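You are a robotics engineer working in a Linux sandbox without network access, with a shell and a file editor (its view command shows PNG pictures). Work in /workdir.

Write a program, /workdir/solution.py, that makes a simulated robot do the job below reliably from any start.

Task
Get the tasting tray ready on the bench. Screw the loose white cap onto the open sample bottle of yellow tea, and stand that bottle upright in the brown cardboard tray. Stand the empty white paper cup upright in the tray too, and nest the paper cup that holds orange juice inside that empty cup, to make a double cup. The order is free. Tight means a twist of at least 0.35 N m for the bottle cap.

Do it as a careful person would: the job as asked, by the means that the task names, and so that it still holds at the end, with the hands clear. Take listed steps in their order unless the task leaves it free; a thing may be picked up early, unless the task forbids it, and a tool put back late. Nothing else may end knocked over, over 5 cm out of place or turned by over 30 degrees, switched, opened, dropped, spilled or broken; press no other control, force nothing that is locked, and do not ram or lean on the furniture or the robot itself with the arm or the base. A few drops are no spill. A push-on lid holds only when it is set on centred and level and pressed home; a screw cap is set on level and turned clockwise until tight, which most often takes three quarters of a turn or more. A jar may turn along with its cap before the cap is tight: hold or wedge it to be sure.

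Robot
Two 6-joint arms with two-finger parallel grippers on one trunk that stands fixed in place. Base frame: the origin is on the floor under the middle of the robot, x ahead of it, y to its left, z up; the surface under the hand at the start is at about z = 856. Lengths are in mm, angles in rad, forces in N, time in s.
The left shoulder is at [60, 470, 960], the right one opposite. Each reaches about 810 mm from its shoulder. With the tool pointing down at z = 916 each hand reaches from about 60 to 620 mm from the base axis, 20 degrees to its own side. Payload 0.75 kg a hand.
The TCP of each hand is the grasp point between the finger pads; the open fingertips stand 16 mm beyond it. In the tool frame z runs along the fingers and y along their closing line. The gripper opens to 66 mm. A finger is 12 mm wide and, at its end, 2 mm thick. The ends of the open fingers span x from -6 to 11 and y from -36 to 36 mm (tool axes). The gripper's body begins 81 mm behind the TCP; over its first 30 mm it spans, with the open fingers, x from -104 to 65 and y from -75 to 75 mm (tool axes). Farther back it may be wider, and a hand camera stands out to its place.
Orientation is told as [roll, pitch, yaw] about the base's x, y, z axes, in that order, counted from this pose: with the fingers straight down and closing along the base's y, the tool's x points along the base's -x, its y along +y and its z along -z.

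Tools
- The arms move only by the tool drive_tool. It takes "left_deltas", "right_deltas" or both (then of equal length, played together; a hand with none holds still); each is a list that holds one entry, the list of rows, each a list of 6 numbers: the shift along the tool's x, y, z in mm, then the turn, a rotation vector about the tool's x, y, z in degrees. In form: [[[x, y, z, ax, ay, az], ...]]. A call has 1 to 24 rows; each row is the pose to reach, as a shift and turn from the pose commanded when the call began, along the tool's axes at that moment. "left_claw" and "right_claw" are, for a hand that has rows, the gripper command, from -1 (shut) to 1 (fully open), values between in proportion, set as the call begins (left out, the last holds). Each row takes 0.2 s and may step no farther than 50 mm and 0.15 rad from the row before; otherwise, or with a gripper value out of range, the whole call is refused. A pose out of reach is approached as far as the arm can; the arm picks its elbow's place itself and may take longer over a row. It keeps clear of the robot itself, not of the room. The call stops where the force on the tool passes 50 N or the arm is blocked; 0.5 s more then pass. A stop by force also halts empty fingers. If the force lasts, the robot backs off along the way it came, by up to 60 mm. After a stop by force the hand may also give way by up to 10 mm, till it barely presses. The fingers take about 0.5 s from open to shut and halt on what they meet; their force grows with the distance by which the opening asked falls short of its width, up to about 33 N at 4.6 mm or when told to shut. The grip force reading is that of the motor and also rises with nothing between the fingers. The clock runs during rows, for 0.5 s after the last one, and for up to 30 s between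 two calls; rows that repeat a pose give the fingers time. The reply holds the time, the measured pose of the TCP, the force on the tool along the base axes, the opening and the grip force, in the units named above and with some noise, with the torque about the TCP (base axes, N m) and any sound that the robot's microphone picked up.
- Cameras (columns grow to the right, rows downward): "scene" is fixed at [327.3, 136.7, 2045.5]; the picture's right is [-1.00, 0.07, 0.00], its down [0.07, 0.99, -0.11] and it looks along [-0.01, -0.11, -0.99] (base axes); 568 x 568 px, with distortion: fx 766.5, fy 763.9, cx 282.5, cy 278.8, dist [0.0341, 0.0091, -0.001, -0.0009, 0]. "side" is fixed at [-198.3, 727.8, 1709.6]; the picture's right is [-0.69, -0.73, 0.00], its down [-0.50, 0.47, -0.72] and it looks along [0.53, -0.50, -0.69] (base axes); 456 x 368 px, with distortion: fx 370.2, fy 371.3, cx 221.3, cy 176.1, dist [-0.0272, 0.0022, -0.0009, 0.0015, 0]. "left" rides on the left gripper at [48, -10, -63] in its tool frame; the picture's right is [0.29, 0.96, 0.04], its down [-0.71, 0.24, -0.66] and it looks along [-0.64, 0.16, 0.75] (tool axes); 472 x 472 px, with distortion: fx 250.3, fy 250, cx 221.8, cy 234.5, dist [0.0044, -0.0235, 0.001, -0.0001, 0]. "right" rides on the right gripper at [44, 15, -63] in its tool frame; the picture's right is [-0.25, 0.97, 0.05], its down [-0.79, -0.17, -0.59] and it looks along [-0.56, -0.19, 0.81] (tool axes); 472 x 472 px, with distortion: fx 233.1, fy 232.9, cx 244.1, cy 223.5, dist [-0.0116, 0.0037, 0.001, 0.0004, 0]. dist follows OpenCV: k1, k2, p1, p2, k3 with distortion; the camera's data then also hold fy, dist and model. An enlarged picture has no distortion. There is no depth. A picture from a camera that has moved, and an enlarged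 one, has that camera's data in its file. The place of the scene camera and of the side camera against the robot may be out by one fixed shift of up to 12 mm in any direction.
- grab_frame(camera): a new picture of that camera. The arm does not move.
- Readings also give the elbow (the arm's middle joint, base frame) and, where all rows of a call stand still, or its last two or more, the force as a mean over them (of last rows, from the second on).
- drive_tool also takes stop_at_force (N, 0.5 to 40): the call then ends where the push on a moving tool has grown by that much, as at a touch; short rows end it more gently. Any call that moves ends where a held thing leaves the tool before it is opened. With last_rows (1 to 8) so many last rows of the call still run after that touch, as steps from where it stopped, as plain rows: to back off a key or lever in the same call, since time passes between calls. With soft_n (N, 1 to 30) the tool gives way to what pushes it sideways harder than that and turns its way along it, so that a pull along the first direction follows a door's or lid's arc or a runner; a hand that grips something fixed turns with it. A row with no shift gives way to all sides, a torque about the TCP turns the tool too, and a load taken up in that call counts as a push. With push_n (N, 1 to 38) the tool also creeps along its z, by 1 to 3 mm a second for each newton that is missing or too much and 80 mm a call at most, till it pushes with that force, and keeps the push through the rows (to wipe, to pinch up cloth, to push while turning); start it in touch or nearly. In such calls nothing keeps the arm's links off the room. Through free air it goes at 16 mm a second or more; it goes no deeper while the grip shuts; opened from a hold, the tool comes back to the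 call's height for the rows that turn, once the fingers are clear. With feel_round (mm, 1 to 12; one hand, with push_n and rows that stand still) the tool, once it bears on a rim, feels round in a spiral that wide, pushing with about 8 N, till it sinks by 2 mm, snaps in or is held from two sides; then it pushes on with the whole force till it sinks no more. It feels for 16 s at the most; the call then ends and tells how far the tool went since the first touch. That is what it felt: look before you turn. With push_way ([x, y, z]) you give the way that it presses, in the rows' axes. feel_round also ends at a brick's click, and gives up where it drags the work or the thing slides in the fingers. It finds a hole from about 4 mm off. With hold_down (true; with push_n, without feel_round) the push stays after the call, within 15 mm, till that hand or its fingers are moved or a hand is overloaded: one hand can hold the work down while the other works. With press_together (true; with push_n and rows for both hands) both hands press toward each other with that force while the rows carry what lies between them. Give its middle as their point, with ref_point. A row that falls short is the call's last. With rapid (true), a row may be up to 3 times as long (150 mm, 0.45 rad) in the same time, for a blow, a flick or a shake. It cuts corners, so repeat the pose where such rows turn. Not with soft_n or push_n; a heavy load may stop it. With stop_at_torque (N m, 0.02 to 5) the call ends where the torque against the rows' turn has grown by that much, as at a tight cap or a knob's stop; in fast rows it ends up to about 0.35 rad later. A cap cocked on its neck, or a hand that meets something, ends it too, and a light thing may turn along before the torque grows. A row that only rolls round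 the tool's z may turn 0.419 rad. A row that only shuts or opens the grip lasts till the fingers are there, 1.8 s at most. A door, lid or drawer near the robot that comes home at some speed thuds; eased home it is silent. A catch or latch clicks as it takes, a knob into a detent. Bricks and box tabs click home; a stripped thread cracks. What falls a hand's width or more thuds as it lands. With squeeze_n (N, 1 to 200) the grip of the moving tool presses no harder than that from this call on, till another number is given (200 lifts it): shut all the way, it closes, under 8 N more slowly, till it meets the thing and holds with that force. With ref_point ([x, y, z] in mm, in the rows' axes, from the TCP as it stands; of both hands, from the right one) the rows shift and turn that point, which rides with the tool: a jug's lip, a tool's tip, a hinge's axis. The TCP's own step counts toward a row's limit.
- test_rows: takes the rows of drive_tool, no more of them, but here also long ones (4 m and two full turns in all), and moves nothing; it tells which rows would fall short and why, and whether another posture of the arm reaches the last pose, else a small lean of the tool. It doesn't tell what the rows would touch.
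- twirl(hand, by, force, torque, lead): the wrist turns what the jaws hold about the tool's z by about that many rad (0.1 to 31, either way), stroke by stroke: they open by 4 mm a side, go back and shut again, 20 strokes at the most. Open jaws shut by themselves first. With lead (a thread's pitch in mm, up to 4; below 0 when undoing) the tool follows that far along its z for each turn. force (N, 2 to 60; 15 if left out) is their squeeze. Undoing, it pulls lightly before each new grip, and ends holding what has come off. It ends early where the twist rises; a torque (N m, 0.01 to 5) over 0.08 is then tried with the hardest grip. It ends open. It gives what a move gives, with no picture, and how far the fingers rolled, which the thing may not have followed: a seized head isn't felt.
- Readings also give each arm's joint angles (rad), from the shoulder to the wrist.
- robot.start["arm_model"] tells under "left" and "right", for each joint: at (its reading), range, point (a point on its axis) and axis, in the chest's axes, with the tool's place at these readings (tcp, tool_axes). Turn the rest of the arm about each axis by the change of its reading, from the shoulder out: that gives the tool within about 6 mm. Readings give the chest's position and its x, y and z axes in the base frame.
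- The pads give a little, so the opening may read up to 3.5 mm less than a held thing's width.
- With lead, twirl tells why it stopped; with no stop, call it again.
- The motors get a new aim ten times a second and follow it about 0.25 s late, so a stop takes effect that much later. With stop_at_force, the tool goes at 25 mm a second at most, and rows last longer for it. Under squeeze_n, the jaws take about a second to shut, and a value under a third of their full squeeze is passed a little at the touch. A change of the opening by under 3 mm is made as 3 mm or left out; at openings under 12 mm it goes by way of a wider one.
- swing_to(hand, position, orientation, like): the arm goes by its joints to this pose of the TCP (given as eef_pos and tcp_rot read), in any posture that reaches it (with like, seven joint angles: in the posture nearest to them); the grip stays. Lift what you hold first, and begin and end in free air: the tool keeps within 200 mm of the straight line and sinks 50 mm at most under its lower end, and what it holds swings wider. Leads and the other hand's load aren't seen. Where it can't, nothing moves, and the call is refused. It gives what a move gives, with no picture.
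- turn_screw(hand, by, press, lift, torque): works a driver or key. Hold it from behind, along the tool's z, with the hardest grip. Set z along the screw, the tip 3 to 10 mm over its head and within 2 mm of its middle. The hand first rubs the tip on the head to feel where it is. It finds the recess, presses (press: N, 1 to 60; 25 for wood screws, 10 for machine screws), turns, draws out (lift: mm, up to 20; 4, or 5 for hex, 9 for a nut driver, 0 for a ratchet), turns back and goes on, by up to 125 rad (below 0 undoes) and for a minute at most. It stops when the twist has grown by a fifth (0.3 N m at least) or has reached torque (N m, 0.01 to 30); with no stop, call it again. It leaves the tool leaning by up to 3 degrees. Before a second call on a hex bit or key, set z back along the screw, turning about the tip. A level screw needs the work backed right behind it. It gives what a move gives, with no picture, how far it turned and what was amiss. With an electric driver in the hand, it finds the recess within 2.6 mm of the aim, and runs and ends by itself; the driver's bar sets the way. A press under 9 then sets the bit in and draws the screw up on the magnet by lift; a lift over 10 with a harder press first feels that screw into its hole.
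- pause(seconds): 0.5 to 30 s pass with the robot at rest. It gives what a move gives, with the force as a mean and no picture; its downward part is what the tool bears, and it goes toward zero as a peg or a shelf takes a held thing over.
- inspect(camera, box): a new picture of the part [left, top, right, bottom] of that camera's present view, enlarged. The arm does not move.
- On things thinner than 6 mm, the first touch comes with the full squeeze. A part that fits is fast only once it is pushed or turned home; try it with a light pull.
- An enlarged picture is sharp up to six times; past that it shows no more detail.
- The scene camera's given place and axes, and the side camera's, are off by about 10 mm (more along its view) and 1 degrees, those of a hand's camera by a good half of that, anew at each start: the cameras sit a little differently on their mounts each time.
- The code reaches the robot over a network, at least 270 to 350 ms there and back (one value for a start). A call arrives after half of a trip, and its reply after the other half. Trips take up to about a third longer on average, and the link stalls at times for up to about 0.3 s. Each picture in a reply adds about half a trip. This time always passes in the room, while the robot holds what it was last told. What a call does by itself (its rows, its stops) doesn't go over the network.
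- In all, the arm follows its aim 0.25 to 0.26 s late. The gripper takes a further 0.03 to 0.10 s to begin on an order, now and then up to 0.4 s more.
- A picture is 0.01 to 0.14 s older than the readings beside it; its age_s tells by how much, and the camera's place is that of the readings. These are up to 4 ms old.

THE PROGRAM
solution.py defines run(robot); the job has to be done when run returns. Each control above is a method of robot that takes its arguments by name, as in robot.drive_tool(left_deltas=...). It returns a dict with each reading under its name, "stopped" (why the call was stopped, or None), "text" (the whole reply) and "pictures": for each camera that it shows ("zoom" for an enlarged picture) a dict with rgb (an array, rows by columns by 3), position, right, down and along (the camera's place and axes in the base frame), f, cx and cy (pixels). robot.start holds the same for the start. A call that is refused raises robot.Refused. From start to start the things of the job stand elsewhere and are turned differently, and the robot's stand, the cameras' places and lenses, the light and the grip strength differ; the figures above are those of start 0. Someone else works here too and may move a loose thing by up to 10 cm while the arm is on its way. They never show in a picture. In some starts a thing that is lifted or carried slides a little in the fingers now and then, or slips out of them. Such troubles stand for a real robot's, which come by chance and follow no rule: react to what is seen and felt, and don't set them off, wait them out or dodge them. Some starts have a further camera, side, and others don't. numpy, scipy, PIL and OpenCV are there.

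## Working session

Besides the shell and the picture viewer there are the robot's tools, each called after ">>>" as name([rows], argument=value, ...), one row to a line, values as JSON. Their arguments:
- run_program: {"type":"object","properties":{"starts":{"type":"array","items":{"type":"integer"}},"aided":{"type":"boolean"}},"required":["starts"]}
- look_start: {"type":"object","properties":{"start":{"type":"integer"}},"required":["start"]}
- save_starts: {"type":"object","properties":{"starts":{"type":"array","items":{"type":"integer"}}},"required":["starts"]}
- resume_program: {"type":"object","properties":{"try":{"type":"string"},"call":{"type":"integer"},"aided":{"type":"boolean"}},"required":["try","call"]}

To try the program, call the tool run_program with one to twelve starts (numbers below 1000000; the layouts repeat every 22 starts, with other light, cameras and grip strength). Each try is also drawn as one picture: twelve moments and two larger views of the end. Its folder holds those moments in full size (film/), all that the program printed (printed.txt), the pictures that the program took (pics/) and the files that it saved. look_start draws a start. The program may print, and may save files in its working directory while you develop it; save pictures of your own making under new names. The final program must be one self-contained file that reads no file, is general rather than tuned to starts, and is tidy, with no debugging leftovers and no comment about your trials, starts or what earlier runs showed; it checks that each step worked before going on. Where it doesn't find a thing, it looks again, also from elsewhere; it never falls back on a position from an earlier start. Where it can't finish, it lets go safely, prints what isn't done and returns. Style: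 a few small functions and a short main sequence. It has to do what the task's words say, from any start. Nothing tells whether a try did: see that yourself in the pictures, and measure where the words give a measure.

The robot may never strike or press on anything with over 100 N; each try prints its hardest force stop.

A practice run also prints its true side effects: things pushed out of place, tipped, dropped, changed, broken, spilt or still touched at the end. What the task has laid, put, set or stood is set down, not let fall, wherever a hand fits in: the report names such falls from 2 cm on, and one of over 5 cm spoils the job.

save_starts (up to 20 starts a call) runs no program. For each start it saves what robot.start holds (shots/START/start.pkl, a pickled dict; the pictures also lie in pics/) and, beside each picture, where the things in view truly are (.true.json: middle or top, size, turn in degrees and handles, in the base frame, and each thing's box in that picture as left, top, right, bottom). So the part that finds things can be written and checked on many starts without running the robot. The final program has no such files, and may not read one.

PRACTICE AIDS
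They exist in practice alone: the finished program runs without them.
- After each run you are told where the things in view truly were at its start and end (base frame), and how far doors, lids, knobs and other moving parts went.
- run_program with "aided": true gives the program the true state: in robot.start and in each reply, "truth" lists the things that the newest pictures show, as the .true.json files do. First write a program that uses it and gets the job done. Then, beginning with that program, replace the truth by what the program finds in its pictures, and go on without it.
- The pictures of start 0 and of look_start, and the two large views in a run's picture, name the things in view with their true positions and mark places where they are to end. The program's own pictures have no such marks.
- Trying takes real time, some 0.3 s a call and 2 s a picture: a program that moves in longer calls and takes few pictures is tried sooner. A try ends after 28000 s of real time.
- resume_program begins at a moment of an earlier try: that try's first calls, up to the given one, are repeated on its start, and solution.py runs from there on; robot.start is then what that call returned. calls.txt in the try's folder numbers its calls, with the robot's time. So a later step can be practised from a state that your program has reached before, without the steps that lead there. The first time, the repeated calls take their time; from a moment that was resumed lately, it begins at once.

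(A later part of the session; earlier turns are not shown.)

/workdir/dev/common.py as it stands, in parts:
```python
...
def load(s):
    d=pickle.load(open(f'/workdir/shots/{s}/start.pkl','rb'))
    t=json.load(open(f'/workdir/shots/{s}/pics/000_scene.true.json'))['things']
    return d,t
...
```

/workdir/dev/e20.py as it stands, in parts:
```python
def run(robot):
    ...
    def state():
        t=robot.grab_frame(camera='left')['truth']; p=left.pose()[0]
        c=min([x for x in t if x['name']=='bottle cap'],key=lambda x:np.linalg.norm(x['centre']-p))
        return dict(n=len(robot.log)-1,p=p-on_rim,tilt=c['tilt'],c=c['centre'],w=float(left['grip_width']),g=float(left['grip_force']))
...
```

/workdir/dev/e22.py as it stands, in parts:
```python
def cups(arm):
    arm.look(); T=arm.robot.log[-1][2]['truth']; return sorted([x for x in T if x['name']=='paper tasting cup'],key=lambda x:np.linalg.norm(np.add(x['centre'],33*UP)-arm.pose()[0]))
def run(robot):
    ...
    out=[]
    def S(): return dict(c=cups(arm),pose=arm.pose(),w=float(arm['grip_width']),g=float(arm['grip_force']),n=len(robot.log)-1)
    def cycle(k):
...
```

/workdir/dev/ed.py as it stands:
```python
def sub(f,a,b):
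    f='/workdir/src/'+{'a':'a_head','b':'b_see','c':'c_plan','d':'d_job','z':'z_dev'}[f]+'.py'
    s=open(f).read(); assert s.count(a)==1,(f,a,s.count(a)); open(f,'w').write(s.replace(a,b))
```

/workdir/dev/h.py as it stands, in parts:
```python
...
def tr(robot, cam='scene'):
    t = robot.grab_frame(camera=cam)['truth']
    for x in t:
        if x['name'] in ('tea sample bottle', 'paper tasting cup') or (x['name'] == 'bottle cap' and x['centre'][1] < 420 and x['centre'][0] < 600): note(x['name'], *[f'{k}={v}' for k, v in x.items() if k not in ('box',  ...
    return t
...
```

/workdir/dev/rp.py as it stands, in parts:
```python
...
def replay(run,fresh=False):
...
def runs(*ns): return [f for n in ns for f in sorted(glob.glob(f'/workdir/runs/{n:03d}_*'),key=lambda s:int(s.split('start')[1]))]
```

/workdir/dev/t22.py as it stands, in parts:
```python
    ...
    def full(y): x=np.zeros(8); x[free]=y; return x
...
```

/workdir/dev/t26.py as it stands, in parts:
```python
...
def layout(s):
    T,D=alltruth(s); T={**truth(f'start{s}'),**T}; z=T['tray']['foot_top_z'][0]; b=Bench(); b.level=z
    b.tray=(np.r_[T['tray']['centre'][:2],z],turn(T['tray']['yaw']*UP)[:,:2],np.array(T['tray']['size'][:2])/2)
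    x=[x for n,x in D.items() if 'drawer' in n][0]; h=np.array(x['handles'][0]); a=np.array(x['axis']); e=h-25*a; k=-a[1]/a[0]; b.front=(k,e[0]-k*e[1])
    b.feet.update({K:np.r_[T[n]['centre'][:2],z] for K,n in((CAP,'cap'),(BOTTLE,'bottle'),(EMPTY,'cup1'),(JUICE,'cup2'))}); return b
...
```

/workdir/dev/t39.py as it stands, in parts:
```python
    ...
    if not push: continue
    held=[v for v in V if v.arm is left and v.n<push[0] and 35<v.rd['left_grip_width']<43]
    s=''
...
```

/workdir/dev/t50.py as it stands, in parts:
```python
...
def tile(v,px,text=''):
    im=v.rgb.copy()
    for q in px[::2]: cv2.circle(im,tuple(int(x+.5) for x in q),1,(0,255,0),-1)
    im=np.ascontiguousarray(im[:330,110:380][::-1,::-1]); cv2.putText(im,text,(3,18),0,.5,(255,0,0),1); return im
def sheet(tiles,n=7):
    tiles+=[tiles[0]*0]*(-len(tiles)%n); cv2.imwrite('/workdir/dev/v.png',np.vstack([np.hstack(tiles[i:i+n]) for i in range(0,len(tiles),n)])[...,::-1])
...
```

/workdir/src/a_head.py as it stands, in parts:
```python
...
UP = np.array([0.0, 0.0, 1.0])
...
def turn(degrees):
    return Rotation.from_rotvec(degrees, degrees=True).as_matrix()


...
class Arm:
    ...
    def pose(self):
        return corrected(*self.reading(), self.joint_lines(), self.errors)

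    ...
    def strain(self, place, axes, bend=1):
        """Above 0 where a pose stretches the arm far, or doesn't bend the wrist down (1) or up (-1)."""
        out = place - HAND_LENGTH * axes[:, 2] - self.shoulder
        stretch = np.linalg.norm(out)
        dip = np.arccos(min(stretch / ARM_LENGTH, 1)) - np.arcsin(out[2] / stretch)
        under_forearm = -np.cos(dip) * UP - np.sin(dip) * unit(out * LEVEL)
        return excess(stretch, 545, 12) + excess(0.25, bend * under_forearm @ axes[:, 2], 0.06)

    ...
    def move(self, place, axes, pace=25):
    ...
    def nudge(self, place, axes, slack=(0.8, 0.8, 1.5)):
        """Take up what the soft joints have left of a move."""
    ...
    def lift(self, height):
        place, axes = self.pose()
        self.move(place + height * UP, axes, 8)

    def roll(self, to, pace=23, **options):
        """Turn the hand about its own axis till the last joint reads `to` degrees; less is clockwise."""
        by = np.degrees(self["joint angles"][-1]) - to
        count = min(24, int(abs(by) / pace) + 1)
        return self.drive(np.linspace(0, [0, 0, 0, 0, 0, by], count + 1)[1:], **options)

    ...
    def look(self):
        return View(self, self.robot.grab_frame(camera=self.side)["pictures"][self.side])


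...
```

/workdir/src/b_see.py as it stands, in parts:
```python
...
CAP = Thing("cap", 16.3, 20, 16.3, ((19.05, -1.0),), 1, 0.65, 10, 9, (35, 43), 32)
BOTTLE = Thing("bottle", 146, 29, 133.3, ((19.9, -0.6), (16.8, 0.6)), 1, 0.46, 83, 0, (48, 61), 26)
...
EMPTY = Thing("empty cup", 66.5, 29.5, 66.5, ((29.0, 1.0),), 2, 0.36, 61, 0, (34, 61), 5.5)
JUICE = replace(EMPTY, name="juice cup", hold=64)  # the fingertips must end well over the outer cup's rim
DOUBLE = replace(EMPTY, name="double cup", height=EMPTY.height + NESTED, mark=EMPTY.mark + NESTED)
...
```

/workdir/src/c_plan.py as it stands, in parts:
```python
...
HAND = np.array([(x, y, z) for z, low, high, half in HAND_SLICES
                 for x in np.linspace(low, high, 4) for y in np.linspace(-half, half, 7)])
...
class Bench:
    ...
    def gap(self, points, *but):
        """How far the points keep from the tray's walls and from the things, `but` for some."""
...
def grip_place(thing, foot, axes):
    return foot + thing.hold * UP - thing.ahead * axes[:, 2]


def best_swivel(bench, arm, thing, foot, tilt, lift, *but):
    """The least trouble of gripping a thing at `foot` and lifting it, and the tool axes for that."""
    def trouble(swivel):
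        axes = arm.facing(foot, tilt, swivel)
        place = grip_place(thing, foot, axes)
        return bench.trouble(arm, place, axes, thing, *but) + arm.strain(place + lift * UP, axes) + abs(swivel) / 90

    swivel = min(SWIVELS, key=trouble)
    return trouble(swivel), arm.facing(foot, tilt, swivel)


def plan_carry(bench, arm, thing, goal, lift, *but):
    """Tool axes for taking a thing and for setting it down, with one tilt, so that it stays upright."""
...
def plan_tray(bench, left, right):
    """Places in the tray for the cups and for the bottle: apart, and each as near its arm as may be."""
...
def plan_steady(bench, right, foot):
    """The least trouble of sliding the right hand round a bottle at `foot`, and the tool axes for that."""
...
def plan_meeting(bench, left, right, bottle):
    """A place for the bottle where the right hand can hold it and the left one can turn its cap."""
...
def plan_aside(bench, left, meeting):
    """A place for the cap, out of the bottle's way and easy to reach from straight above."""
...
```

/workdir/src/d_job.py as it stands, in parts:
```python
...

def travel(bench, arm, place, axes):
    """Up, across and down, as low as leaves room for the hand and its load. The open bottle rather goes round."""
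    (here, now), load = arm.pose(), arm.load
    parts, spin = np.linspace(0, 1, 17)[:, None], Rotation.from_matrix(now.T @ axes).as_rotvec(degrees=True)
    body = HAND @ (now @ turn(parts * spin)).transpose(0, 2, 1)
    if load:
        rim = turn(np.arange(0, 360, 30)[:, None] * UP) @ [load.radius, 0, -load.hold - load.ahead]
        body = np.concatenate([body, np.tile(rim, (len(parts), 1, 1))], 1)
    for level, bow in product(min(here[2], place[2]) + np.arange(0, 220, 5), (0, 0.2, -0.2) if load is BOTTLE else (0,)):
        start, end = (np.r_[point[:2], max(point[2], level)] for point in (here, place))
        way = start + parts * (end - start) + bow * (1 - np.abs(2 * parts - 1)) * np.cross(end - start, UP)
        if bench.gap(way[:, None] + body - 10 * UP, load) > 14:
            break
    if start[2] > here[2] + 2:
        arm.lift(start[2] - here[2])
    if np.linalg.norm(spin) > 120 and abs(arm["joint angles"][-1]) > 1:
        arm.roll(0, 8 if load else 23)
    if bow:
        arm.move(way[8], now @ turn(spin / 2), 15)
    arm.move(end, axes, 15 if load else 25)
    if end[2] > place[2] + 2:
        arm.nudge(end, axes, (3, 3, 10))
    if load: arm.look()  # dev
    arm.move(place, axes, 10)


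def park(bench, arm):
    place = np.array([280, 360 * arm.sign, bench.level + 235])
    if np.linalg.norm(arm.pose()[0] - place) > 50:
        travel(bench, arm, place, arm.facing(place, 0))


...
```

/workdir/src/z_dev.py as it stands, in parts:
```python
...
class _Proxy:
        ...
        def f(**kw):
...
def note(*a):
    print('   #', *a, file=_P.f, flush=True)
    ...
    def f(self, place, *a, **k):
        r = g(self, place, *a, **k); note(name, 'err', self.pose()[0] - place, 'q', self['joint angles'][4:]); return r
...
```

View /workdir/dev/v.png

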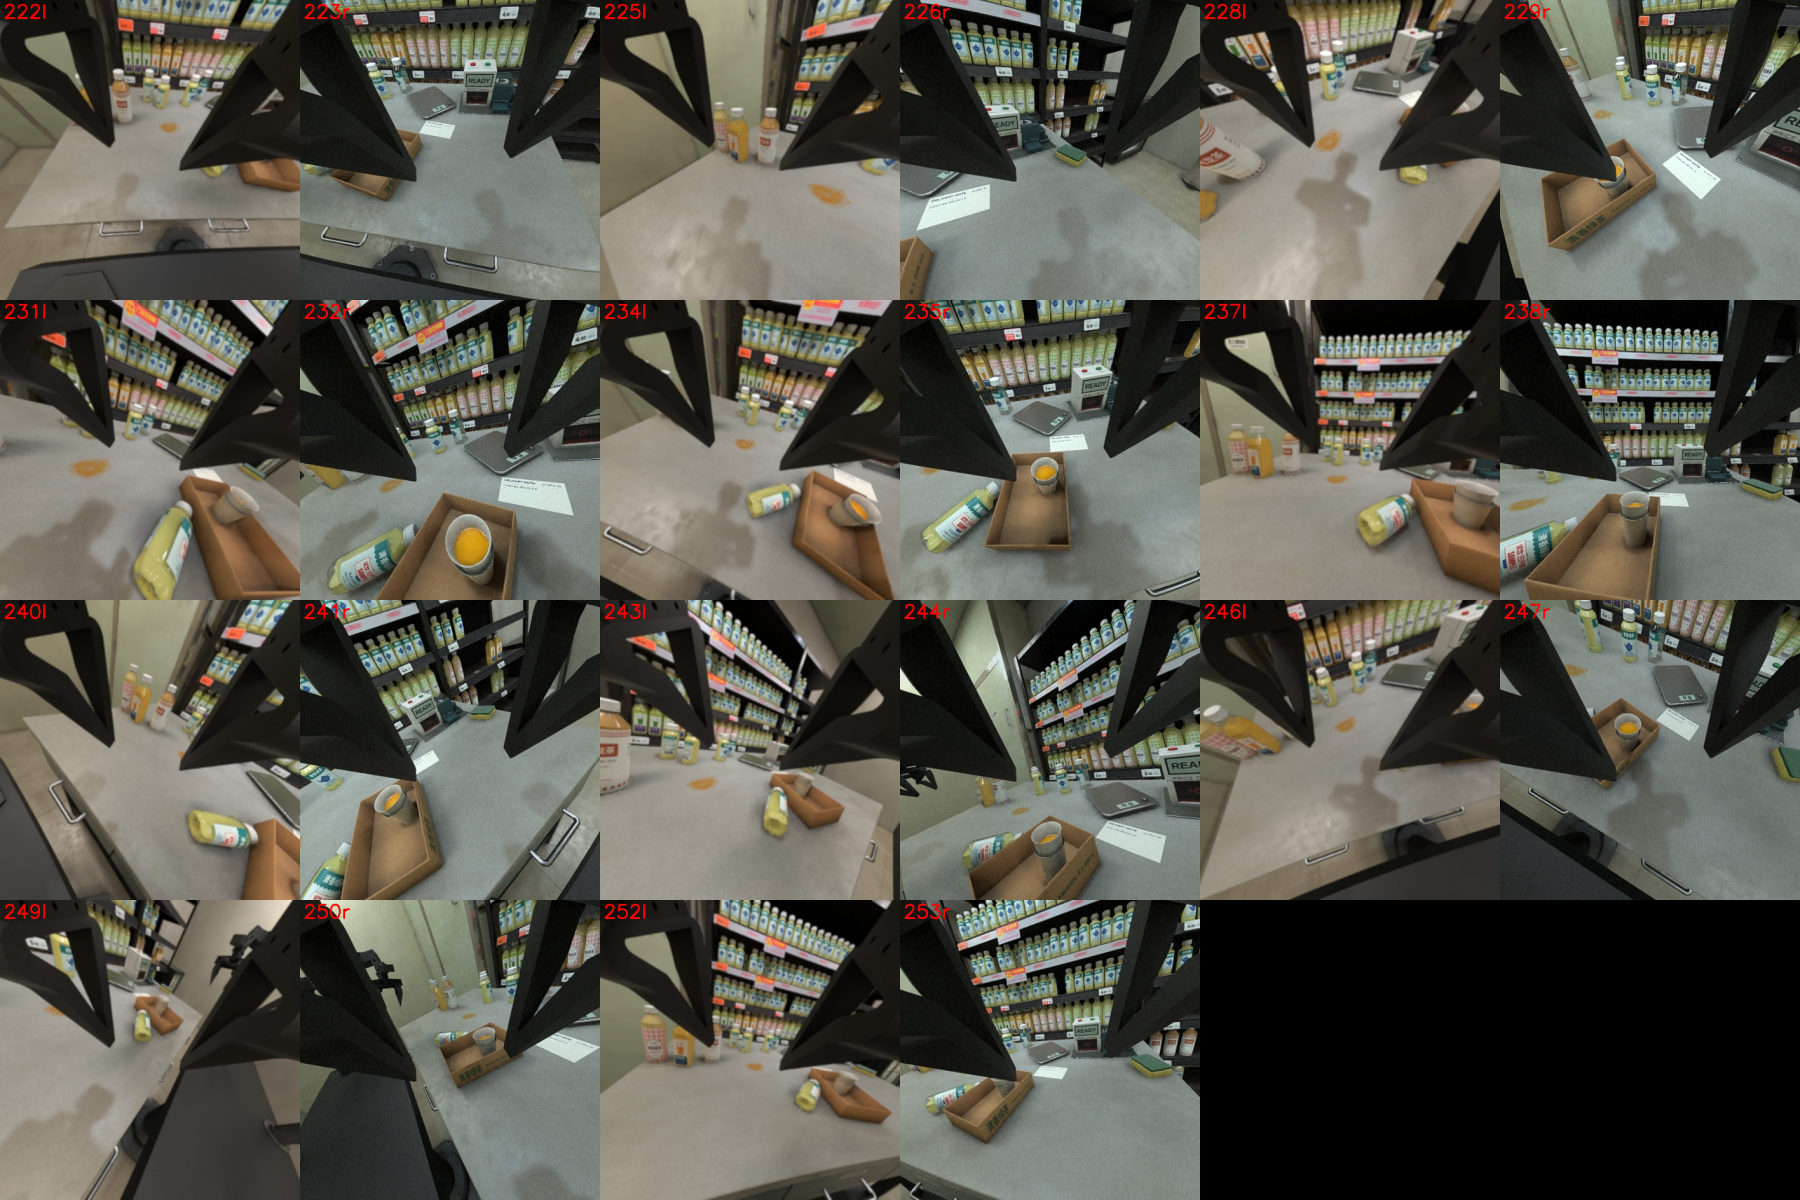

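```bash
cd /workdir && for r in 021_start24 027_start41 028_start41 033_start49 038_start66 041_start101 041_start102; do echo == $r; grep -B14 -A8 -m1 "held thing left" runs/$r/trace.txt | grep -v "# move err\|# nudge\|grab_frame" | cut -c1-190 | sed 's/  */ /g' | tail -9; done
```

```text
== 021_start24
216 357.1 drive_tool left 4x[-17.2 0.7 -24.6 0. 0. 0. ] -> [370.9, 193.7, 973.3] F[0.7, -1.6, -14.0] Tz-0.04 w54.7 g17.6
217 359.6 drive_tool left 2x[-14.3 2.6 -18.5 -0.4 3.5 -0.1] -> [375.0, 192.0, 1009.3] F[-1.2, 1.0, -2.3] Tz0.03 w36.4 g19.7 !! stopped in row 2 (left hand): the held thing left the too
218 360.9 drive_tool left 2x[ 6.3 -0.3 10.9 0. -1.4 -0. ] -> [377.7, 189.1, 1009.5] F[7.9, -5.5, 15.1] Tz0.02 w36.4 g19.8
219 362.1 drive_tool left 2x[ 9. -2.5 9.2 0. -0.6 0. ] -> [377.6, 188.0, 1009.4] F[8.1, -4.7, 25.4] Tz0.03 w36.0 g18.9
220 363.4 drive_tool left 2x[11.1 -0.2 7.4 0.1 0.3 0. ] -> [376.5, 188.4, 1008.2] F[11.0, -7.6, 35.3] Tz0.1 w35.6 g18.2
221 365.1 drive_tool left 2x[ 6.9 -0.2 8.8 0.2 -1.9 0. ] -> [378.0, 187.5, 1003.0] F[8.2, -5.6, 32.8] Tz0.05 w34.6 g19.0
 # TROUBLE the capped bottle is not in the left hand
 # == clear_hands
222 366.4 drive_tool left 1x[0. 0. 0. 0. 0. 0.] left_claw=1.0 -> [368.4, 194.8, 969.0] F[2.0, 0.8, 5.1] Tz-0.04 w65.5 g0.1
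== 027_start41
152 399.6 drive_tool right 2x[-4.5 0.4 -3.7 -0.7 -0.6 -0. ] -> [416.0, -159.8, 956.0] F[-10.1, -6.8, -2.0] Tz0.02 w66.0 g0.1
153 401.0 drive_tool right 2x[-0.7 1. -0.8 1. -0.1 -0.3] -> [417.2, -160.6, 957.4] F[-11.6, -11.1, -4.0] Tz-0.01 w66.0 g0.1
154 402.4 drive_tool right 2x[2.7 0.9 3.8 0. 0.1 0. ] -> [418.1, -158.9, 957.4] F[4.3, 2.0, 6.5] Tz0.01 w66.0 g0.1
155 403.7 drive_tool right 2x[ 2.9 -1.1 0.2 -0.9 0.8 0.4] -> [415.4, -159.3, 956.2] F[0.9, 1.6, 5.0] Tz0.0 w66.0 g0.0
156 406.5 drive_tool squeeze_n=5.5 right 4x[0. 0. 0. 0. 0. 0.] right_claw=-1.0 -> [414.8, -160.3, 955.0] F[-3.8, -3.1, 2.1] Tz-0.01 w54.1 g7.1
157 408.1 drive_tool right 4x[-13.5 3.2 -43.8 -0. -2.6 -0.1] -> [414.5, -160.5, 981.5] F[-0.4, -0.9, -9.4] Tz0.01 w46.8 g0.0
 T cup [423, -146, 910] yaw 162.0 tilt 16 foot 867.0
 T cup [429, -144, 933] yaw -13.0 tilt 16 foot 890.0
159 410.6 drive_tool right 3x[ 7.8 -1.6 36.3 0.8 3.2 -0.4] -> [415.0, -161.1, 982.9] F[-3.9, -4.1, -2.8] Tz-0.03 w7.3 g0.1 !! stopped in row 1 (right hand): the held thing left the tool; t
== 028_start41
177 469.6 drive_tool right 4x[ -7. 1.6 -31. 0.2 -0.1 0.1] -> [510.5, -108.0, 987.0] F[-21.5, -16.2, -9.7] Tz0.05 w47.3 g3.0
 T cup [507, -106, 958] yaw 141.0 tilt 0 foot 924.0
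179 472.4 drive_tool right 7x[ 1.9 3. -4.1 0.3 -4.8 -1.2] -> [511.3, -108.1, 975.7] F[25.5, 18.8, 4.5] Tz0.03 w47.3 g3.6
180 474.2 drive_tool right 4x[ 3.6 0.4 9.1 -0. 0.4 -0. ] -> [509.2, -108.3, 965.6] F[24.6, 19.1, 4.8] Tz0.07 w47.3 g3.3
 T cup [508, -105, 906] yaw -10.0 tilt 0 foot 873.0
 T cup [507, -105, 936] yaw 142.0 tilt 3 foot 901.0
182 476.0 drive_tool right 1x[0. 0. 0. 0. 0. 0.] right_claw=0.6 -> [508.1, -109.2, 965.2] F[-0.3, -1.4, -0.4] Tz-0.04 w53.2 g3.2
183 477.4 drive_tool right 3x[-3.2 -0. 0.4 -0. -0.2 1.1] -> [509.5, -107.4, 969.2] F[-8.4, -6.0, -8.7] Tz0.04 w52.8 g0.9
184 478.9 drive_tool right 11x[ 5.5 -1.4 13.4 0.1 1.2 0.3] -> [510.6, -106.7, 969.3] F[0.9, 0.3, -0.7] Tz-0.05 w52.6 g1.2 !! stopped in row 1 (right hand): the held thing left the tool; t
== 033_start49
66 122.7 drive_tool right 4x[ 8.2 1.2 18.3 0.1 0.8 -0.1] -> [373.2, -264.5, 935.6] F[0.2, 3.2, 8.0] Tz-0.17 w20.7 g0.1
67 124.2 drive_tool right 3x[ 4.7 3. 6.5 -0. -0.1 -0.3] -> [372.4, -265.5, 926.6] F[2.0, 1.6, 8.0] Tz-0.18 w20.7 g0.0
68 125.4 drive_tool right 2x[ 0.1 1.2 -0.1 -0.2 -0. 0.1] -> [372.2, -264.4, 926.1] F[1.1, -0.2, 7.6] Tz-0.16 w20.7 g0.1
69 128.2 drive_tool squeeze_n=6 right 6x[0. 0. 0. 0. 0. 0.] right_claw=-1.0 -> [371.5, -263.7, 925.5] F[-3.1, -5.2, 1.3] Tz0.16 w4.2 g7.5
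 T cup [389, -293, 890] yaw 74.0 tilt 2 foot 856.0
71 130.4 drive_tool right 4x[-21.5 -5.7 -37.1 -0.2 -1.9 0.3] -> [370.0, -265.3, 952.4] F[1.3, 0.1, -11.6] Tz0.15 w4.2 g7.1
 # == travel
72 134.8 drive_tool right 16x[-141.1 185.7 -30.4 -12.7 -2.8 -26.6] -> [375.5, -40.3, 1031.7] F[5.4, 9.2, 6.3] Tz-0.03 w0.0 g20.5 !! stopped in row 16 (right hand): the held thing left 
== 038_start66
 T bottle [490, 263, 956] yaw -98.0 tilt 1 foot 882.0
 # == travel
111 198.1 drive_tool left 8x[-16.1 -2.6 -57.8 0. 0. 0. ] -> [488.8, 261.8, 1030.0] F[7.9, -2.4, 5.8] Tz-0.05 w1.1 g0.1 !! stopped in row 7 (left hand): the held thing left the tool;
 # TROUBLE the left hand was held up (stopped in row 7 (left hand): the held thing left the tool; the commanded pose is now the measured one)
 # == clear_hands
112 199.6 drive_tool left 1x[0. 0. 0. 0. 0. 0.] left_claw=1.0 -> [488.8, 261.8, 1030.0] F[4.9, -1.1, 3.2] Tz-0.03 w65.9 g0.0
 # == travel
113 201.0 drive_tool left 3x[ -5.6 -0.9 -19.2 0. 0. 0. ] -> [488.5, 262.0, 1045.5] F[-8.2, 4.1, -9.0] Tz0.01 w65.9 g0.0
114 203.9 drive_tool left 10x[ 206.4 4. -105.1 0.1 15.3 1.3] -> [283.2, 355.1, 1092.0] F[10.1, -3.9, 3.7] Tz0.02 w65.9 g0.0
== 041_start101
 T bottle [462, 296, 962] yaw -61.0 tilt 1 foot 888.0
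 # == travel
111 202.8 drive_tool left 9x[-14.3 4.9 -63.2 0. 0. 0. ] -> [464.2, 295.5, 1036.7] F[1.0, 0.9, 0.1] Tz-0.02 w0.0 g0.3 !! stopped in row 9 (left hand): the held thing left the tool; 
 # TROUBLE the left hand was held up (stopped in row 9 (left hand): the held thing left the tool; the commanded pose is now the measured one)
 # == clear_hands
112 204.3 drive_tool left 1x[0. 0. 0. 0. 0. 0.] left_claw=1.0 -> [464.3, 295.5, 1036.7] F[-0.8, 0.6, -1.0] Tz-0.04 w65.7 g0.0
 # == travel
113 205.6 drive_tool left 2x[ -3.6 1.2 -14.6 -0. -0. -0. ] -> [463.0, 296.0, 1047.3] F[-8.4, 2.9, -8.0] Tz0.01 w65.7 g0.0
114 208.3 drive_tool left 9x[179.9 -28.2 -89.1 0.9 14.7 2.9] -> [280.2, 360.0, 1090.7] F[12.6, -5.7, 6.1] Tz-0.01 w65.7 g0.0
== 041_start102
 T cap [360, 128, 1030] yaw 41.0 tilt 1 foot 1021.0
 # == travel
215 372.3 drive_tool left 9x[-41. -1.7 -50.4 0.1 0. 0.1] -> [358.8, 132.7, 1045.0] F[-0.2, 1.2, 0.7] Tz0.06 w8.0 g0.0 !! heard: thud !! stopped in row 8 (left hand): the held thing 
 # TROUBLE the left hand was held up (stopped in row 8 (left hand): the held thing left the tool; the commanded pose is now the measured one)
 # == clear_hands
216 373.8 drive_tool left 1x[0. 0. 0. 0. 0. 0.] left_claw=1.0 -> [359.7, 132.4, 1045.4] F[3.1, -2.2, 1.5] Tz-0.01 w65.8 g0.0
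 # == travel
217 375.0 drive_tool left 2x[ -9.7 -0.2 -11.4 0. 0. 0. ] -> [359.3, 133.1, 1051.5] F[-2.6, 2.8, -7.6] Tz-0.04 w65.8 g0.0
218 377.8 drive_tool left 10x[ 140. 96.9 -178.8 -7.4 38.5 -21. ] -> [278.3, 361.3, 1096.3] F[1.1, -2.1, -7.8] Tz0.0 w65.8 g0.0
```

```bash
cd /workdir && cat > dev/t51.py <<'E'
from rp import *
# height of the TCP over the held thing's foot, per look while carrying
for run in runs(*map(int,sys.argv[1:])):
    try: L,arms,V=replay(run)
    except Exception as e: print(run,'skip'); continue
    out=[]; ref=None
    for v in V:
        a=v.arm; a.readings.update(v.rd); w=float(a['grip_width']); g=float(a['grip_force'])
        if not v.truth: continue
        if w>62: ref=None if ref and ref[0]==a.side else ref; continue
        P=a.pose()[0]
        name='tea sample bottle' if (w>48 and g>10) else 'bottle cap' if g>10 else 'paper tasting cup'
        c=[x for x in v.truth if x['name']==name and np.linalg.norm(x['centre'][:2]-P[:2])<30]
        if not c: continue
        c=max(c,key=lambda x:x['centre'][2]); h=P[2]-c['centre'][2]
        if ref is None or ref[:2]!=(a.side,name): ref=(a.side,name,h,P[2])
        elif abs(h-ref[2])>3.5: out.append(f"{v.n}:{name[-3:]} slid {h-ref[2]:.0f} up {P[2]-ref[3]:.0f} t{c['tilt']} w{w}"); ref=(a.side,name,h,ref[3])
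    if out: print(run.split('/')[-1],' | '.join(out[:6]))
E
cd dev; python t51.py 19 20 21 38 39 41 46 47 48 2>&1 | grep -v matches | cut -c1-260
```

```text
019_start3 223:cap slid 5 up 139 t0 w38.8
021_start24 64:cup slid -6 up 4 t8 w38.5 | 117:tle slid 29 up 30 t1 w55.1 | 126:tle slid -28 up 1 t0 w55.4
021_start35 235:cup slid -6 up 96 t4 w46.4 | 321:cup slid -6 up 95 t3 w47.6 | 464:cup slid -4 up 95 t6 w47.6
021_start43 49:cup slid -4 up 32 t5 w46.2 | 195:cap slid -5 up 129 t1 w38.1 | 205:cap slid 4 up 133 t1 w38.1 | 234:tle slid 6 up 91 t4 w52.6
038_start68 181:tle slid 27 up 28 t0 w55.7 | 192:tle slid -27 up 0 t0 w55.4
038_start69 224:tle slid 25 up 26 t1 w54.4 | 237:tle slid -23 up 6 t0 w54.0
038_start73 208:cap slid 5 up 139 t0 w38.6
038_start74 196:cap slid 4 up 138 t0 w38.6
038_start82 98:cup slid -6 up 224 t39 w47.7 | 101:cup slid 4 up 187 t19 w47.7 | 104:cup slid -5 up 161 t43 w47.7 | 107:cup slid 7 up 164 t13 w47.7 | 122:cup slid -9 up 215 t50 w47.9 | 125:cup slid 6 up 161 t29 w47.9
039_start68 170:cap slid 4 up 138 t1 w37.9 | 196:tle slid 20 up 25 t1 w55.4
039_start80 88:cup slid -5 up 31 t2 w45.6 | 184:cap slid 4 up 137 t0 w38.4 | 210:tle slid 7 up 92 t3 w53.6
041_start102 51:cup slid -5 up 93 t1 w42.0
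041_start105 170:cap slid -5 up 135 t23 w37.8 | 207:cap slid 7 up 135 t1 w38.5
041_start110 201:tle slid 4 up 23 t1 w49.6
041_start111 58:cup slid -4 up 6 t1 w47.6
046_start80 55:tle slid 6 up 6 t0 w53.6
048_start102 50:tle slid 27 up 34 t0 w54.2 | 1138:cap slid 4 up 158 t2 w37.9
048_start111 53:tle slid 35 up 38 t10 w55.4
```

```bash
cd /workdir/dev && cat t26.py pl.py common.py; python t26.py
```

```text
import sys; sys.path.insert(0,'dev')
import rp
from rp import *
from t5 import alltruth
out=[]
rp.note=lambda *a: out.append(' '.join(map(str,a)).replace('np.float64','').replace('[((','').replace(')]','').replace('),','/').replace(' cup',''))
L,(left,right),V=replay(runs(6)[0])
def layout(s):
    T,D=alltruth(s); T={**truth(f'start{s}'),**T}; z=T['tray']['foot_top_z'][0]; b=Bench(); b.level=z
    b.tray=(np.r_[T['tray']['centre'][:2],z],turn(T['tray']['yaw']*UP)[:,:2],np.array(T['tray']['size'][:2])/2)
    x=[x for n,x in D.items() if 'drawer' in n][0]; h=np.array(x['handles'][0]); a=np.array(x['axis']); e=h-25*a; k=-a[1]/a[0]; b.front=(k,e[0]-k*e[1])
    b.feet.update({K:np.r_[T[n]['centre'][:2],z] for K,n in((CAP,'cap'),(BOTTLE,'bottle'),(EMPTY,'cup1'),(JUICE,'cup2'))}); return b
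if __name__=='__main__':
  for s in range(22):
    b=layout(s); out.clear(); f=dict(b.feet)
    c,bo=plan_tray(b,left,right); plan_carry(b,right,EMPTY,c,85); b.feet[EMPTY]=c; plan_carry(b,right,JUICE,c+25*UP,75,EMPTY); del b.feet[JUICE]; b.feet[DOUBLE]=b.feet.pop(EMPTY)
    M=plan_meeting(b,left,right,BOTTLE); out.pop()
    plan_carry(b,left,BOTTLE,M,45); b.feet[BOTTLE]=M; del b.feet[CAP]; plan_carry(b,left,BOTTLE,bo,85)
    print(s,'tray',b.tray[0][:2].astype(int),'cups',f[EMPTY][:2].astype(int),f[JUICE][:2].astype(int),'d%d'%np.linalg.norm((c-right.shoulder)[:2]),'|'.join(out).replace('plan ',''))
import pickle,numpy as np,cv2
from PIL import Image
def plot(x,y,c,xr,yr,t):
    im=np.full((300,330,3),255,np.uint8); cv2.line(im,(165,0),(165,300),(200,)*3); cv2.line(im,(0,150),(330,150),(200,)*3)
    for a,b,k in zip(x,y,c): cv2.circle(im,(int(165+160*np.clip(a/xr,-1,1)),int(150-145*np.clip(b/yr,-1,1))),1,k,-1)
    cv2.putText(im,t+' x%g y%g'%(xr,yr),(3,12),0,.45,(0,0,0)); cv2.rectangle(im,(0,0),(329,299),(0,0,0)); return im
def save(*rows): Image.fromarray(np.vstack([np.hstack(r) for r in rows])).save('/workdir/dev/v.png')
A=lambda D,k:np.array([d[k] for d in D])
import pickle, json, glob, os, numpy as np, cv2
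def load(s):
    d=pickle.load(open(f'/workdir/shots/{s}/start.pkl','rb'))
    t=json.load(open(f'/workdir/shots/{s}/pics/000_scene.true.json'))['things']
    return d,t
from base import project, things, DOWN, Rot
def log(n):
    return pickle.load(open(glob.glob(f'/workdir/runs/{n:03d}_*/log.pkl')[0],'rb'))
def sheet(ims,cols,path='/workdir/dev/v.png',size=None):
    size=size or max(max(i.shape[:2]) for i in ims)
    o=[]
    for i in ims:
        k=size/max(i.shape[:2]); i=cv2.resize(i,None,fx=k,fy=k,interpolation=cv2.INTER_AREA if k<1 else cv2.INTER_CUBIC)[:size,:size]
        if i.ndim==2: i=np.dstack([i]*3)
        c=np.zeros((size,size,3),np.uint8); c[:i.shape[0],:i.shape[1]]=i; o.append(c)
    while len(o)%cols: o.append(o[0]*0)
    cv2.imwrite(path,np.vstack([np.hstack(o[k:k+cols]) for k in range(0,len(o),cols)])[:,:,::-1])
def circ(c,r,n=48):
    a=np.linspace(0,2*np.pi,n,endpoint=False); return np.array(c,float)+r*np.c_[np.cos(a),np.sin(a),0*a]
def dots(im,uv,col=(255,0,0),k=1):
    for u in np.reshape(uv,(-1,2)):
        if np.all(np.abs(u)<5000): cv2.circle(im,(int(round(((u[0]+.5)*k-.5)*16)),int(round(((u[1]+.5)*k-.5)*16))),12,col,-1,cv2.LINE_AA,4)
0 tray [467  33] cups [ 326 -186] [ 495 -265] d593 empty 3.0/ 30|juice 0.6/ 30|bottle 0.0/ 15|bottle 0.5/ 30
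1 tray [451  49] cups [ 324 -157] [ 446 -145] d589 empty 2.5/ 25|juice 0.5/ 30|bottle 0.0/ 15|bottle 0.3/ 25
2 tray [462 -33] cups [ 387 -298] [ 537 -237] d599 empty 1.2/ 35|juice 0.7/ 35|bottle 0.0/ 15|bottle 0.7/ 35
3 tray [455  46] cups [ 409 -107] [ 518 -176] d591 empty 2.6/ 25|juice 0.5/ 30|bottle 0.0/ 15|bottle 0.3/ 25
4 tray [435  64] cups [ 284 -220] [ 502 -224] d594 empty 3.0/ 30|juice 0.7/ 35|bottle 0.3/ 15|bottle 0.5/ 20
5 tray [422  30] cups [ 373 -183] [ 391 -295] d565 empty 1.2/ 20|juice 0.3/ 25|bottle 0.2/ 15|bottle 0.7/ 25
6 tray [431 -51] cups [ 306 -321] [ 406 -323] d558 empty 0.8/ 25|juice 0.3/ 20|bottle 0.0/ 15|bottle 0.8/ 35
7 tray [481 -42] cups [ 315 -212] [ 423 -176] d589 empty 0.8/ 30|juice 0.6/ 30|bottle 0.0/ 15|bottle 0.7/ 35
8 tray [442 -56] cups [ 329 -224] [ 444 -273] d571 empty 1.1/ 25|juice 0.3/ 25|bottle 0.0/ 15|bottle 1.0/ 40
9 tray [488 -48] cups [ 465 -242] [ 365 -272] d596 empty 1.3/ 35|juice 0.6/ 30|bottle 0.0/ 15|bottle 0.8/ 40
10 tray [431  -5] cups [ 405 -178] [ 376 -257] d531 empty 0.5/ 15|juice 0.1/ 15|bottle 0.0/ 15|bottle 0.5/ 30
11 tray [426 -15] cups [ 354 -191] [ 308 -252] d581 empty 0.6/ 25|juice 0.5/ 30|bottle 0.0/ 15|bottle 0.3/ 20
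12 tray [422  20] cups [ 320 -220] [ 474 -208] d552 empty 1.1/ 20|juice 0.3/ 25|bottle 0.0/ 15|bottle 0.4/ 25
13 tray [460 118] cups [ 361 -103] [332 -19] d658 empty 9.9/ 40|juice 1.7/ 50|bottle 0.2/ 15|bottle 0.2/ 15
14 tray [ 429 -100] cups [ 348 -303] [ 464 -321] d518 empty 0.2/ 15|juice 0.0/ 15|bottle 0.2/ 20|bottle 0.9/ 40
15 tray [468 -20] cups [ 356 -231] [ 459 -155] d554 empty 1.1/ 20|juice 0.3/ 20|bottle 0.0/ 15|bottle 1.3/ 45
16 tray [524  44] cups [ 431 -138] [ 404 -234] d634 empty 6.4/ 40|juice 1.3/ 45|bottle 0.0/ 15|bottle 1.5/ 45
17 tray [461  19] cups [ 373 -110] [ 421 -179] d613 empty 1.5/ 40|juice 0.8/ 40|bottle 0.0/ 15|bottle 0.2/ 20
18 tray [420 -69] cups [ 328 -236] [ 433 -270] d526 empty 0.2/ 15|juice 0.0/ 15|bottle 0.0/ 15|bottle 0.7/ 35
19 tray [ 448 -122] cups [ 416 -241] [ 327 -366] d510 empty 0.5/ 15|juice 0.0/ 15|bottle 0.0/ 15|bottle 1.7/ 50
20 tray [457 -12] cups [ 370 -219] [ 454 -163] d552 empty 1.1/ 15|juice 0.2/ 20|bottle 0.0/ 15|bottle 1.0/ 40
21 tray [455  90] cups [ 379 -209] [ 469 -111] d633 empty 5.9/ 35|juice 1.0/ 40|bottle 0.0/ 15|bottle 0.2/ 20
```

```bash
cd /workdir/dev && cat > t52.py <<'E'
from t26 import *
ims=[]
for s in range(22):
    b=layout(s); f=dict(b.feet); im=np.full((330,330,3),255,np.uint8)
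    P=lambda p:(int(250-p[1]*.5),int(330-(p[0]-50)*.5))
    c,bo=plan_tray(b,left,right); b.feet[DOUBLE]=c; del b.feet[JUICE],b.feet[EMPTY]
    m,a,h=b.tray; cv2.polylines(im,[np.array([P(m+a@(h*k)) for k in((1,1),(1,-1),(-1,-1),(-1,1))])],True,(150,90,30),2)
    cv2.line(im,P((np.polyval(b.front,500),500)),P((np.polyval(b.front,-200),-200)),(0,0,0))
    M=plan_meeting(b,left,right,BOTTLE); t=out[-1].split()[-1]
    cv2.circle(im,P(f[CAP]),10,(0,0,255),1)
    if np.linalg.norm(M-f[CAP])<110 or best_swivel(b,left,CAP,f[CAP],0,80,BOTTLE)[0]>1.5:
        b.feet[CAP]=plan_aside(b,left,M); cv2.circle(im,P(b.feet[CAP]),10,(0,0,255),-1)
    cv2.circle(im,P(f[BOTTLE]),15,(0,160,0),1); cv2.circle(im,P(M),15,(0,160,0),-1); cv2.circle(im,P(bo),15,(200,200,0),1); cv2.circle(im,P(c),15,(255,120,0),-1)
    ax=plan_steady(b,right,M)[1]; cv2.line(im,P(M),P(M-200*ax[:,2]),(255,0,0)); cv2.circle(im,P(left.shoulder),4,(0,0,0),-1)
    cv2.putText(im,f'{s} t{t} stay{plan_steady(b,right,f[BOTTLE])[0]:.0f}',(3,14),0,.5,(0,0,0)); ims.append(im)
sheet(ims,6,size=300)
E
python t52.py
```

```text
(no output)
```

View /workdir/dev/v.png

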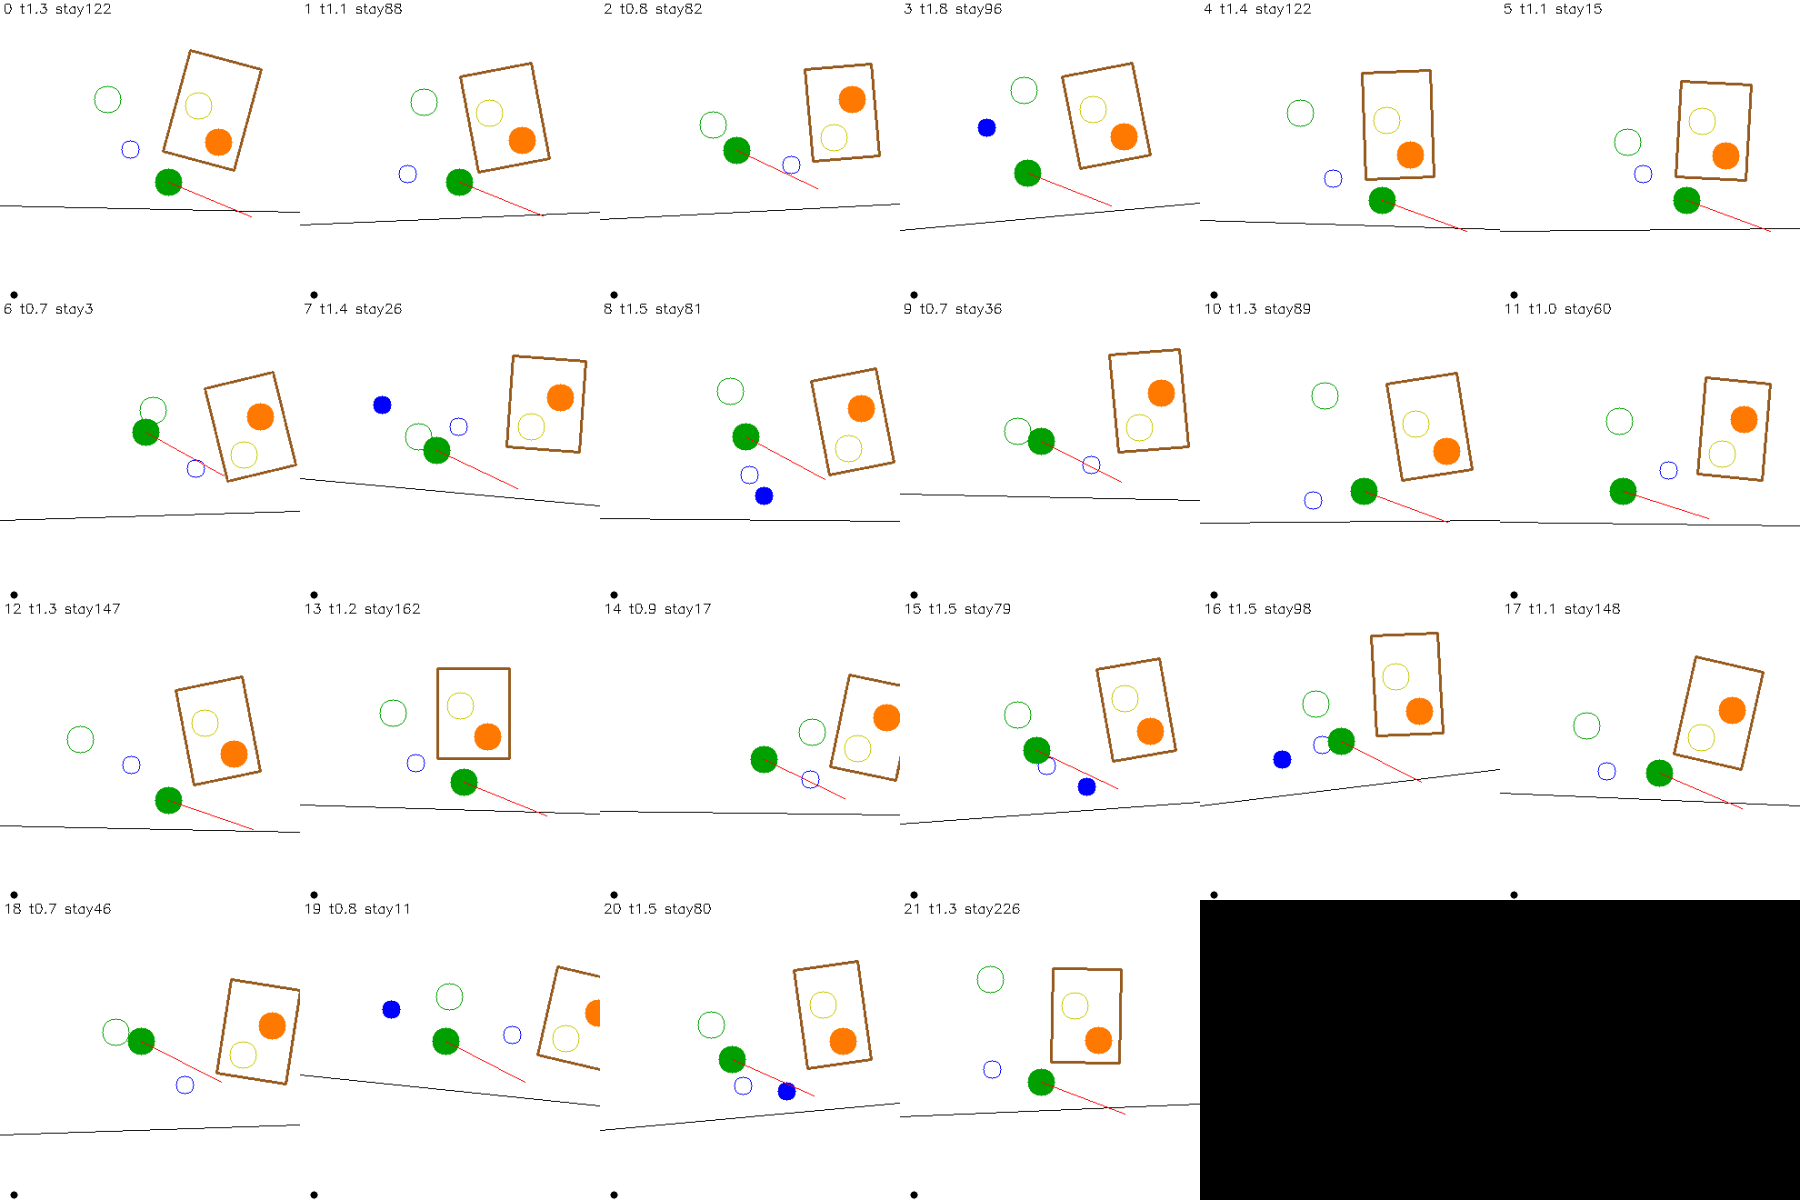

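```bash
cd /workdir/dev && python - <<'E'
from ed import sub
s=open('../src/d_job.py').read()
a=s.index('def travel('); b=s.index('def park(')
s=s[:a]+'''def travel(bench, arm, place, axes):
    """Up, across and down."""
    here, now = arm.pose()
    way = plan_way(bench, arm, place, axes)
    if way[0][0][2] > here[2] + 2:
        arm.lift(way[0][0][2] - here[2])
    if Rotation.from_matrix(now.T @ axes).magnitude() > 2.1 and abs(arm["joint angles"][-1]) > 1:
        arm.roll(0, 8 if arm.load else 23)
    for corner in way[1:]:
        arm.move(*corner, 15 if arm.load else 25)
    if way[-1][0][2] > place[2] + 2:
        arm.nudge(*way[-1], (3, 3, 10))
    if arm.load: arm.look()  # dev
    arm.move(place, axes, 10)


'''+s[b:]
open('../src/d_job.py','w').write(s)
sub('c','''def best_swivel(''','''def plan_way(bench, arm, place, axes):
    """The poses at the corners of the lowest way across with room for hand and load. The open bottle may go round."""
    (here, now), load = arm.pose(), arm.load
    parts = np.linspace(0, 1, 17)[:, None]
    frames = now @ turn(parts * Rotation.from_matrix(now.T @ axes).as_rotvec(degrees=True))
    body = HAND @ frames.transpose(0, 2, 1)
    if load:
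        rim = turn(np.arange(0, 360, 30)[:, None] * UP) @ [load.radius, 0, -load.hold - load.ahead]
        body = np.concatenate([body, np.tile(rim, (len(parts), 1, 1))], 1)
    bows = (0, 0.15, -0.15, 0.3, -0.3, 0.45, -0.45, 0.6, -0.6) if load is BOTTLE else (0,)
    for level, bow in product(min(here[2], place[2]) + np.arange(0, 220, 5), bows):
        start, end = (np.r_[point[:2], max(point[2], level)] for point in (here, place))
        way = start + parts * (end - start) + bow * (1 - np.abs(2 * parts - 1)) * np.cross(end - start, UP)
        if bench.gap(way[:, None] + body - 10 * UP, load) > 14:
            break
    note("way", level - min(here[2], place[2]), bow)
    return list(zip(way, frames))[::8 if bow else 16]


def best_swivel(''')
E
cat > t53.py <<'E'
from t26 import *
for s in range(22):
    b=layout(s); f=dict(b.feet)
    c,bo=plan_tray(b,left,right); b.feet[DOUBLE]=c; del b.feet[JUICE],b.feet[EMPTY]
    M=plan_meeting(b,left,right,BOTTLE)
    if np.linalg.norm(M-f[CAP])<110 or best_swivel(b,left,CAP,f[CAP],0,80,BOTTLE)[0]>1.5: b.feet[CAP]=plan_aside(b,left,M)
    take,leave=plan_carry(b,left,BOTTLE,M,45); left.load=BOTTLE; left.pose=lambda:(grip_place(BOTTLE,f[BOTTLE],take)+30*UP,take)
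    w=plan_way(b,left,grip_place(BOTTLE,M,leave)+30*UP,leave); print(s,out[-1],w[1][0][:2].astype(int),int(w[1][0][0]-np.polyval(b.front,w[1][0][1])),'%.1f'%left.strain(*w[1]),end=' | ')
E
python t53.py
```

```text
0 way 0.0 0.6 [320 305] 66 0.0 | 1 way 0.0 0 [310 150] 80 0.0 | 2 way 0.0 0 [380 200] 137 0.0 | 3 way 0.0 0 [330 220] 102 0.0 | 4 way 15.0 0.6 [257 304] 37 0.0 | 5 way 15.0 0.45 [275 212] 72 0.0 | 6 way 0.0 0 [420 180] 185 0.0 | 7 way 0.0 0 [380 200] 89 0.0 | 8 way 0.0 0 [410 180] 183 0.0 | 9 way 0.0 0 [400 190] 122 0.0 | 10 way 0.0 0 [290 140] 68 0.0 | 11 way 0.0 0 [290 230] 72 0.0 | 12 way 0.0 0.3 [279 266] 70 0.0 | 13 way 15.0 0.45 [315 285] 62 0.0 | 14 way 0.0 0 [360 140] 118 0.0 | 15 way 0.0 0 [380 200] 141 0.0 | 16 way 0.0 0 [400 190] 105 0.0 | 17 way 0.0 -0.15 [405 214] 132 0.0 | 18 way 0.0 0 [400 190] 197 0.0 | 19 way 0.0 0 [400 180] 107 0.0 | 20 way 0.0 0 [360 210] 131 0.0 | 21 way 15.0 0.15 [405 279] 163 0.0 | 
```

```bash
cd /workdir/dev && python - <<'E'
from ed import sub
sub('c','(0, 0.15, -0.15, 0.3, -0.3, 0.45, -0.45, 0.6, -0.6) if load is BOTTLE else (0,)','sorted(np.arange(-4, 5) / 10, key=abs) if load is BOTTLE else [0]')
sub('c','bow * (1 - np.abs(2 * parts - 1)) * np.cross','bow * np.minimum(2 - np.abs(4 * parts - 2), 1) * np.cross')
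sub('c','return list(zip(way, frames))[::8 if bow else 16]','return [(way[i], frames[i]) for i in ((0, 4, 12, 16) if bow else (0, 16))]')
E
sed -i 's/w\[1\]/w[-2]/g' t53.py; python t53.py
cat > t54.py <<'E'
from rp import *
import re
# pictures at grip and after the first lift, for bottles
D=[]
for run in runs(19,21,38,39,41,46,47,48):
    L,arms,V=replay(run); VV={v.n:v for v in V}
    for v in V:
        if v.arm.side=='left' and L[v.n-1][1].get('left_claw')==-1 and 48<v.rd['left_grip_width']<61 and v.n+2 in VV and v.truth:
            u=VV[v.n+2]; a=v.arm; o=[]
            for w in (v,u):
                a.readings.update(w.rd); P,A=a.pose(); c=[x for x in w.truth if x['name']=='tea sample bottle']
                o.append(dict(rgb=w.rgb,place=w.place,axes=w.axes,lens=w.lens,dist=w.dist,P=P,A=A,h=P[2]-c[0]['centre'][2] if c else np.nan))
            D.append((run.split('/')[-1],v.n,*o))
pickle.dump(D,open('lift.pkl','wb')); print(len(D),[(d[0],d[1]) for d in D if d[3]['h']-d[2]['h']>5])
bad=[d for d in D if d[3]['h']-d[2]['h']>5][:6]; good=[d for d in D if abs(d[3]['h']-d[2]['h'])<5][::17][:6]
sheet([np.ascontiguousarray(d[k]['rgb'][::-1,::-1]) for G in(bad,good) for k in(2,3) for d in G],6,size=280)
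E
python t54.py
```

```text
0 way 0.0 0.4 [301 235] 49 0.0 | 1 way 0.0 0.0 [485 227] 258 0.0 | 2 way 0.0 0.0 [436 252] 196 0.0 | 3 way 0.0 0.0 [511 227] 284 0.0 | 4 way 15.0 0.3 [263 202] 46 0.0 | 5 way 15.0 0.2 [276 147] 72 0.0 | 6 way 0.0 0.0 [468 164] 233 0.0 | 7 way 0.0 0.0 [409 239] 115 0.0 | 8 way 0.0 0.0 [509 213] 282 0.0 | 9 way 0.0 0.0 [421 242] 142 0.0 | 10 way 0.0 0.0 [500 226] 278 0.0 | 11 way 0.0 0.0 [443 237] 225 0.0 | 12 way 0.0 0.2 [264 205] 57 0.0 | 13 way 15.0 0.3 [300 224] 49 0.0 | 14 way 0.0 0.0 [419  33] 178 0.0 | 15 way 0.0 0.0 [457 242] 221 0.0 | 16 way 0.0 0.0 [481 246] 193 0.0 | 17 way 0.0 -0.1 [371 179] 100 0.0 | 18 way 0.0 0.0 [419 246] 218 0.0 | 19 way 0.0 0.0 [498 171] 206 0.0 | 20 way 0.0 0.0 [436 256] 211 0.0 | 21 way 15.0 0.1 [355 240] 111 0.0 | 77 [('038_start68', 179), ('038_start69', 222), ('039_start68', 194), ('048_start102', 48)]
```

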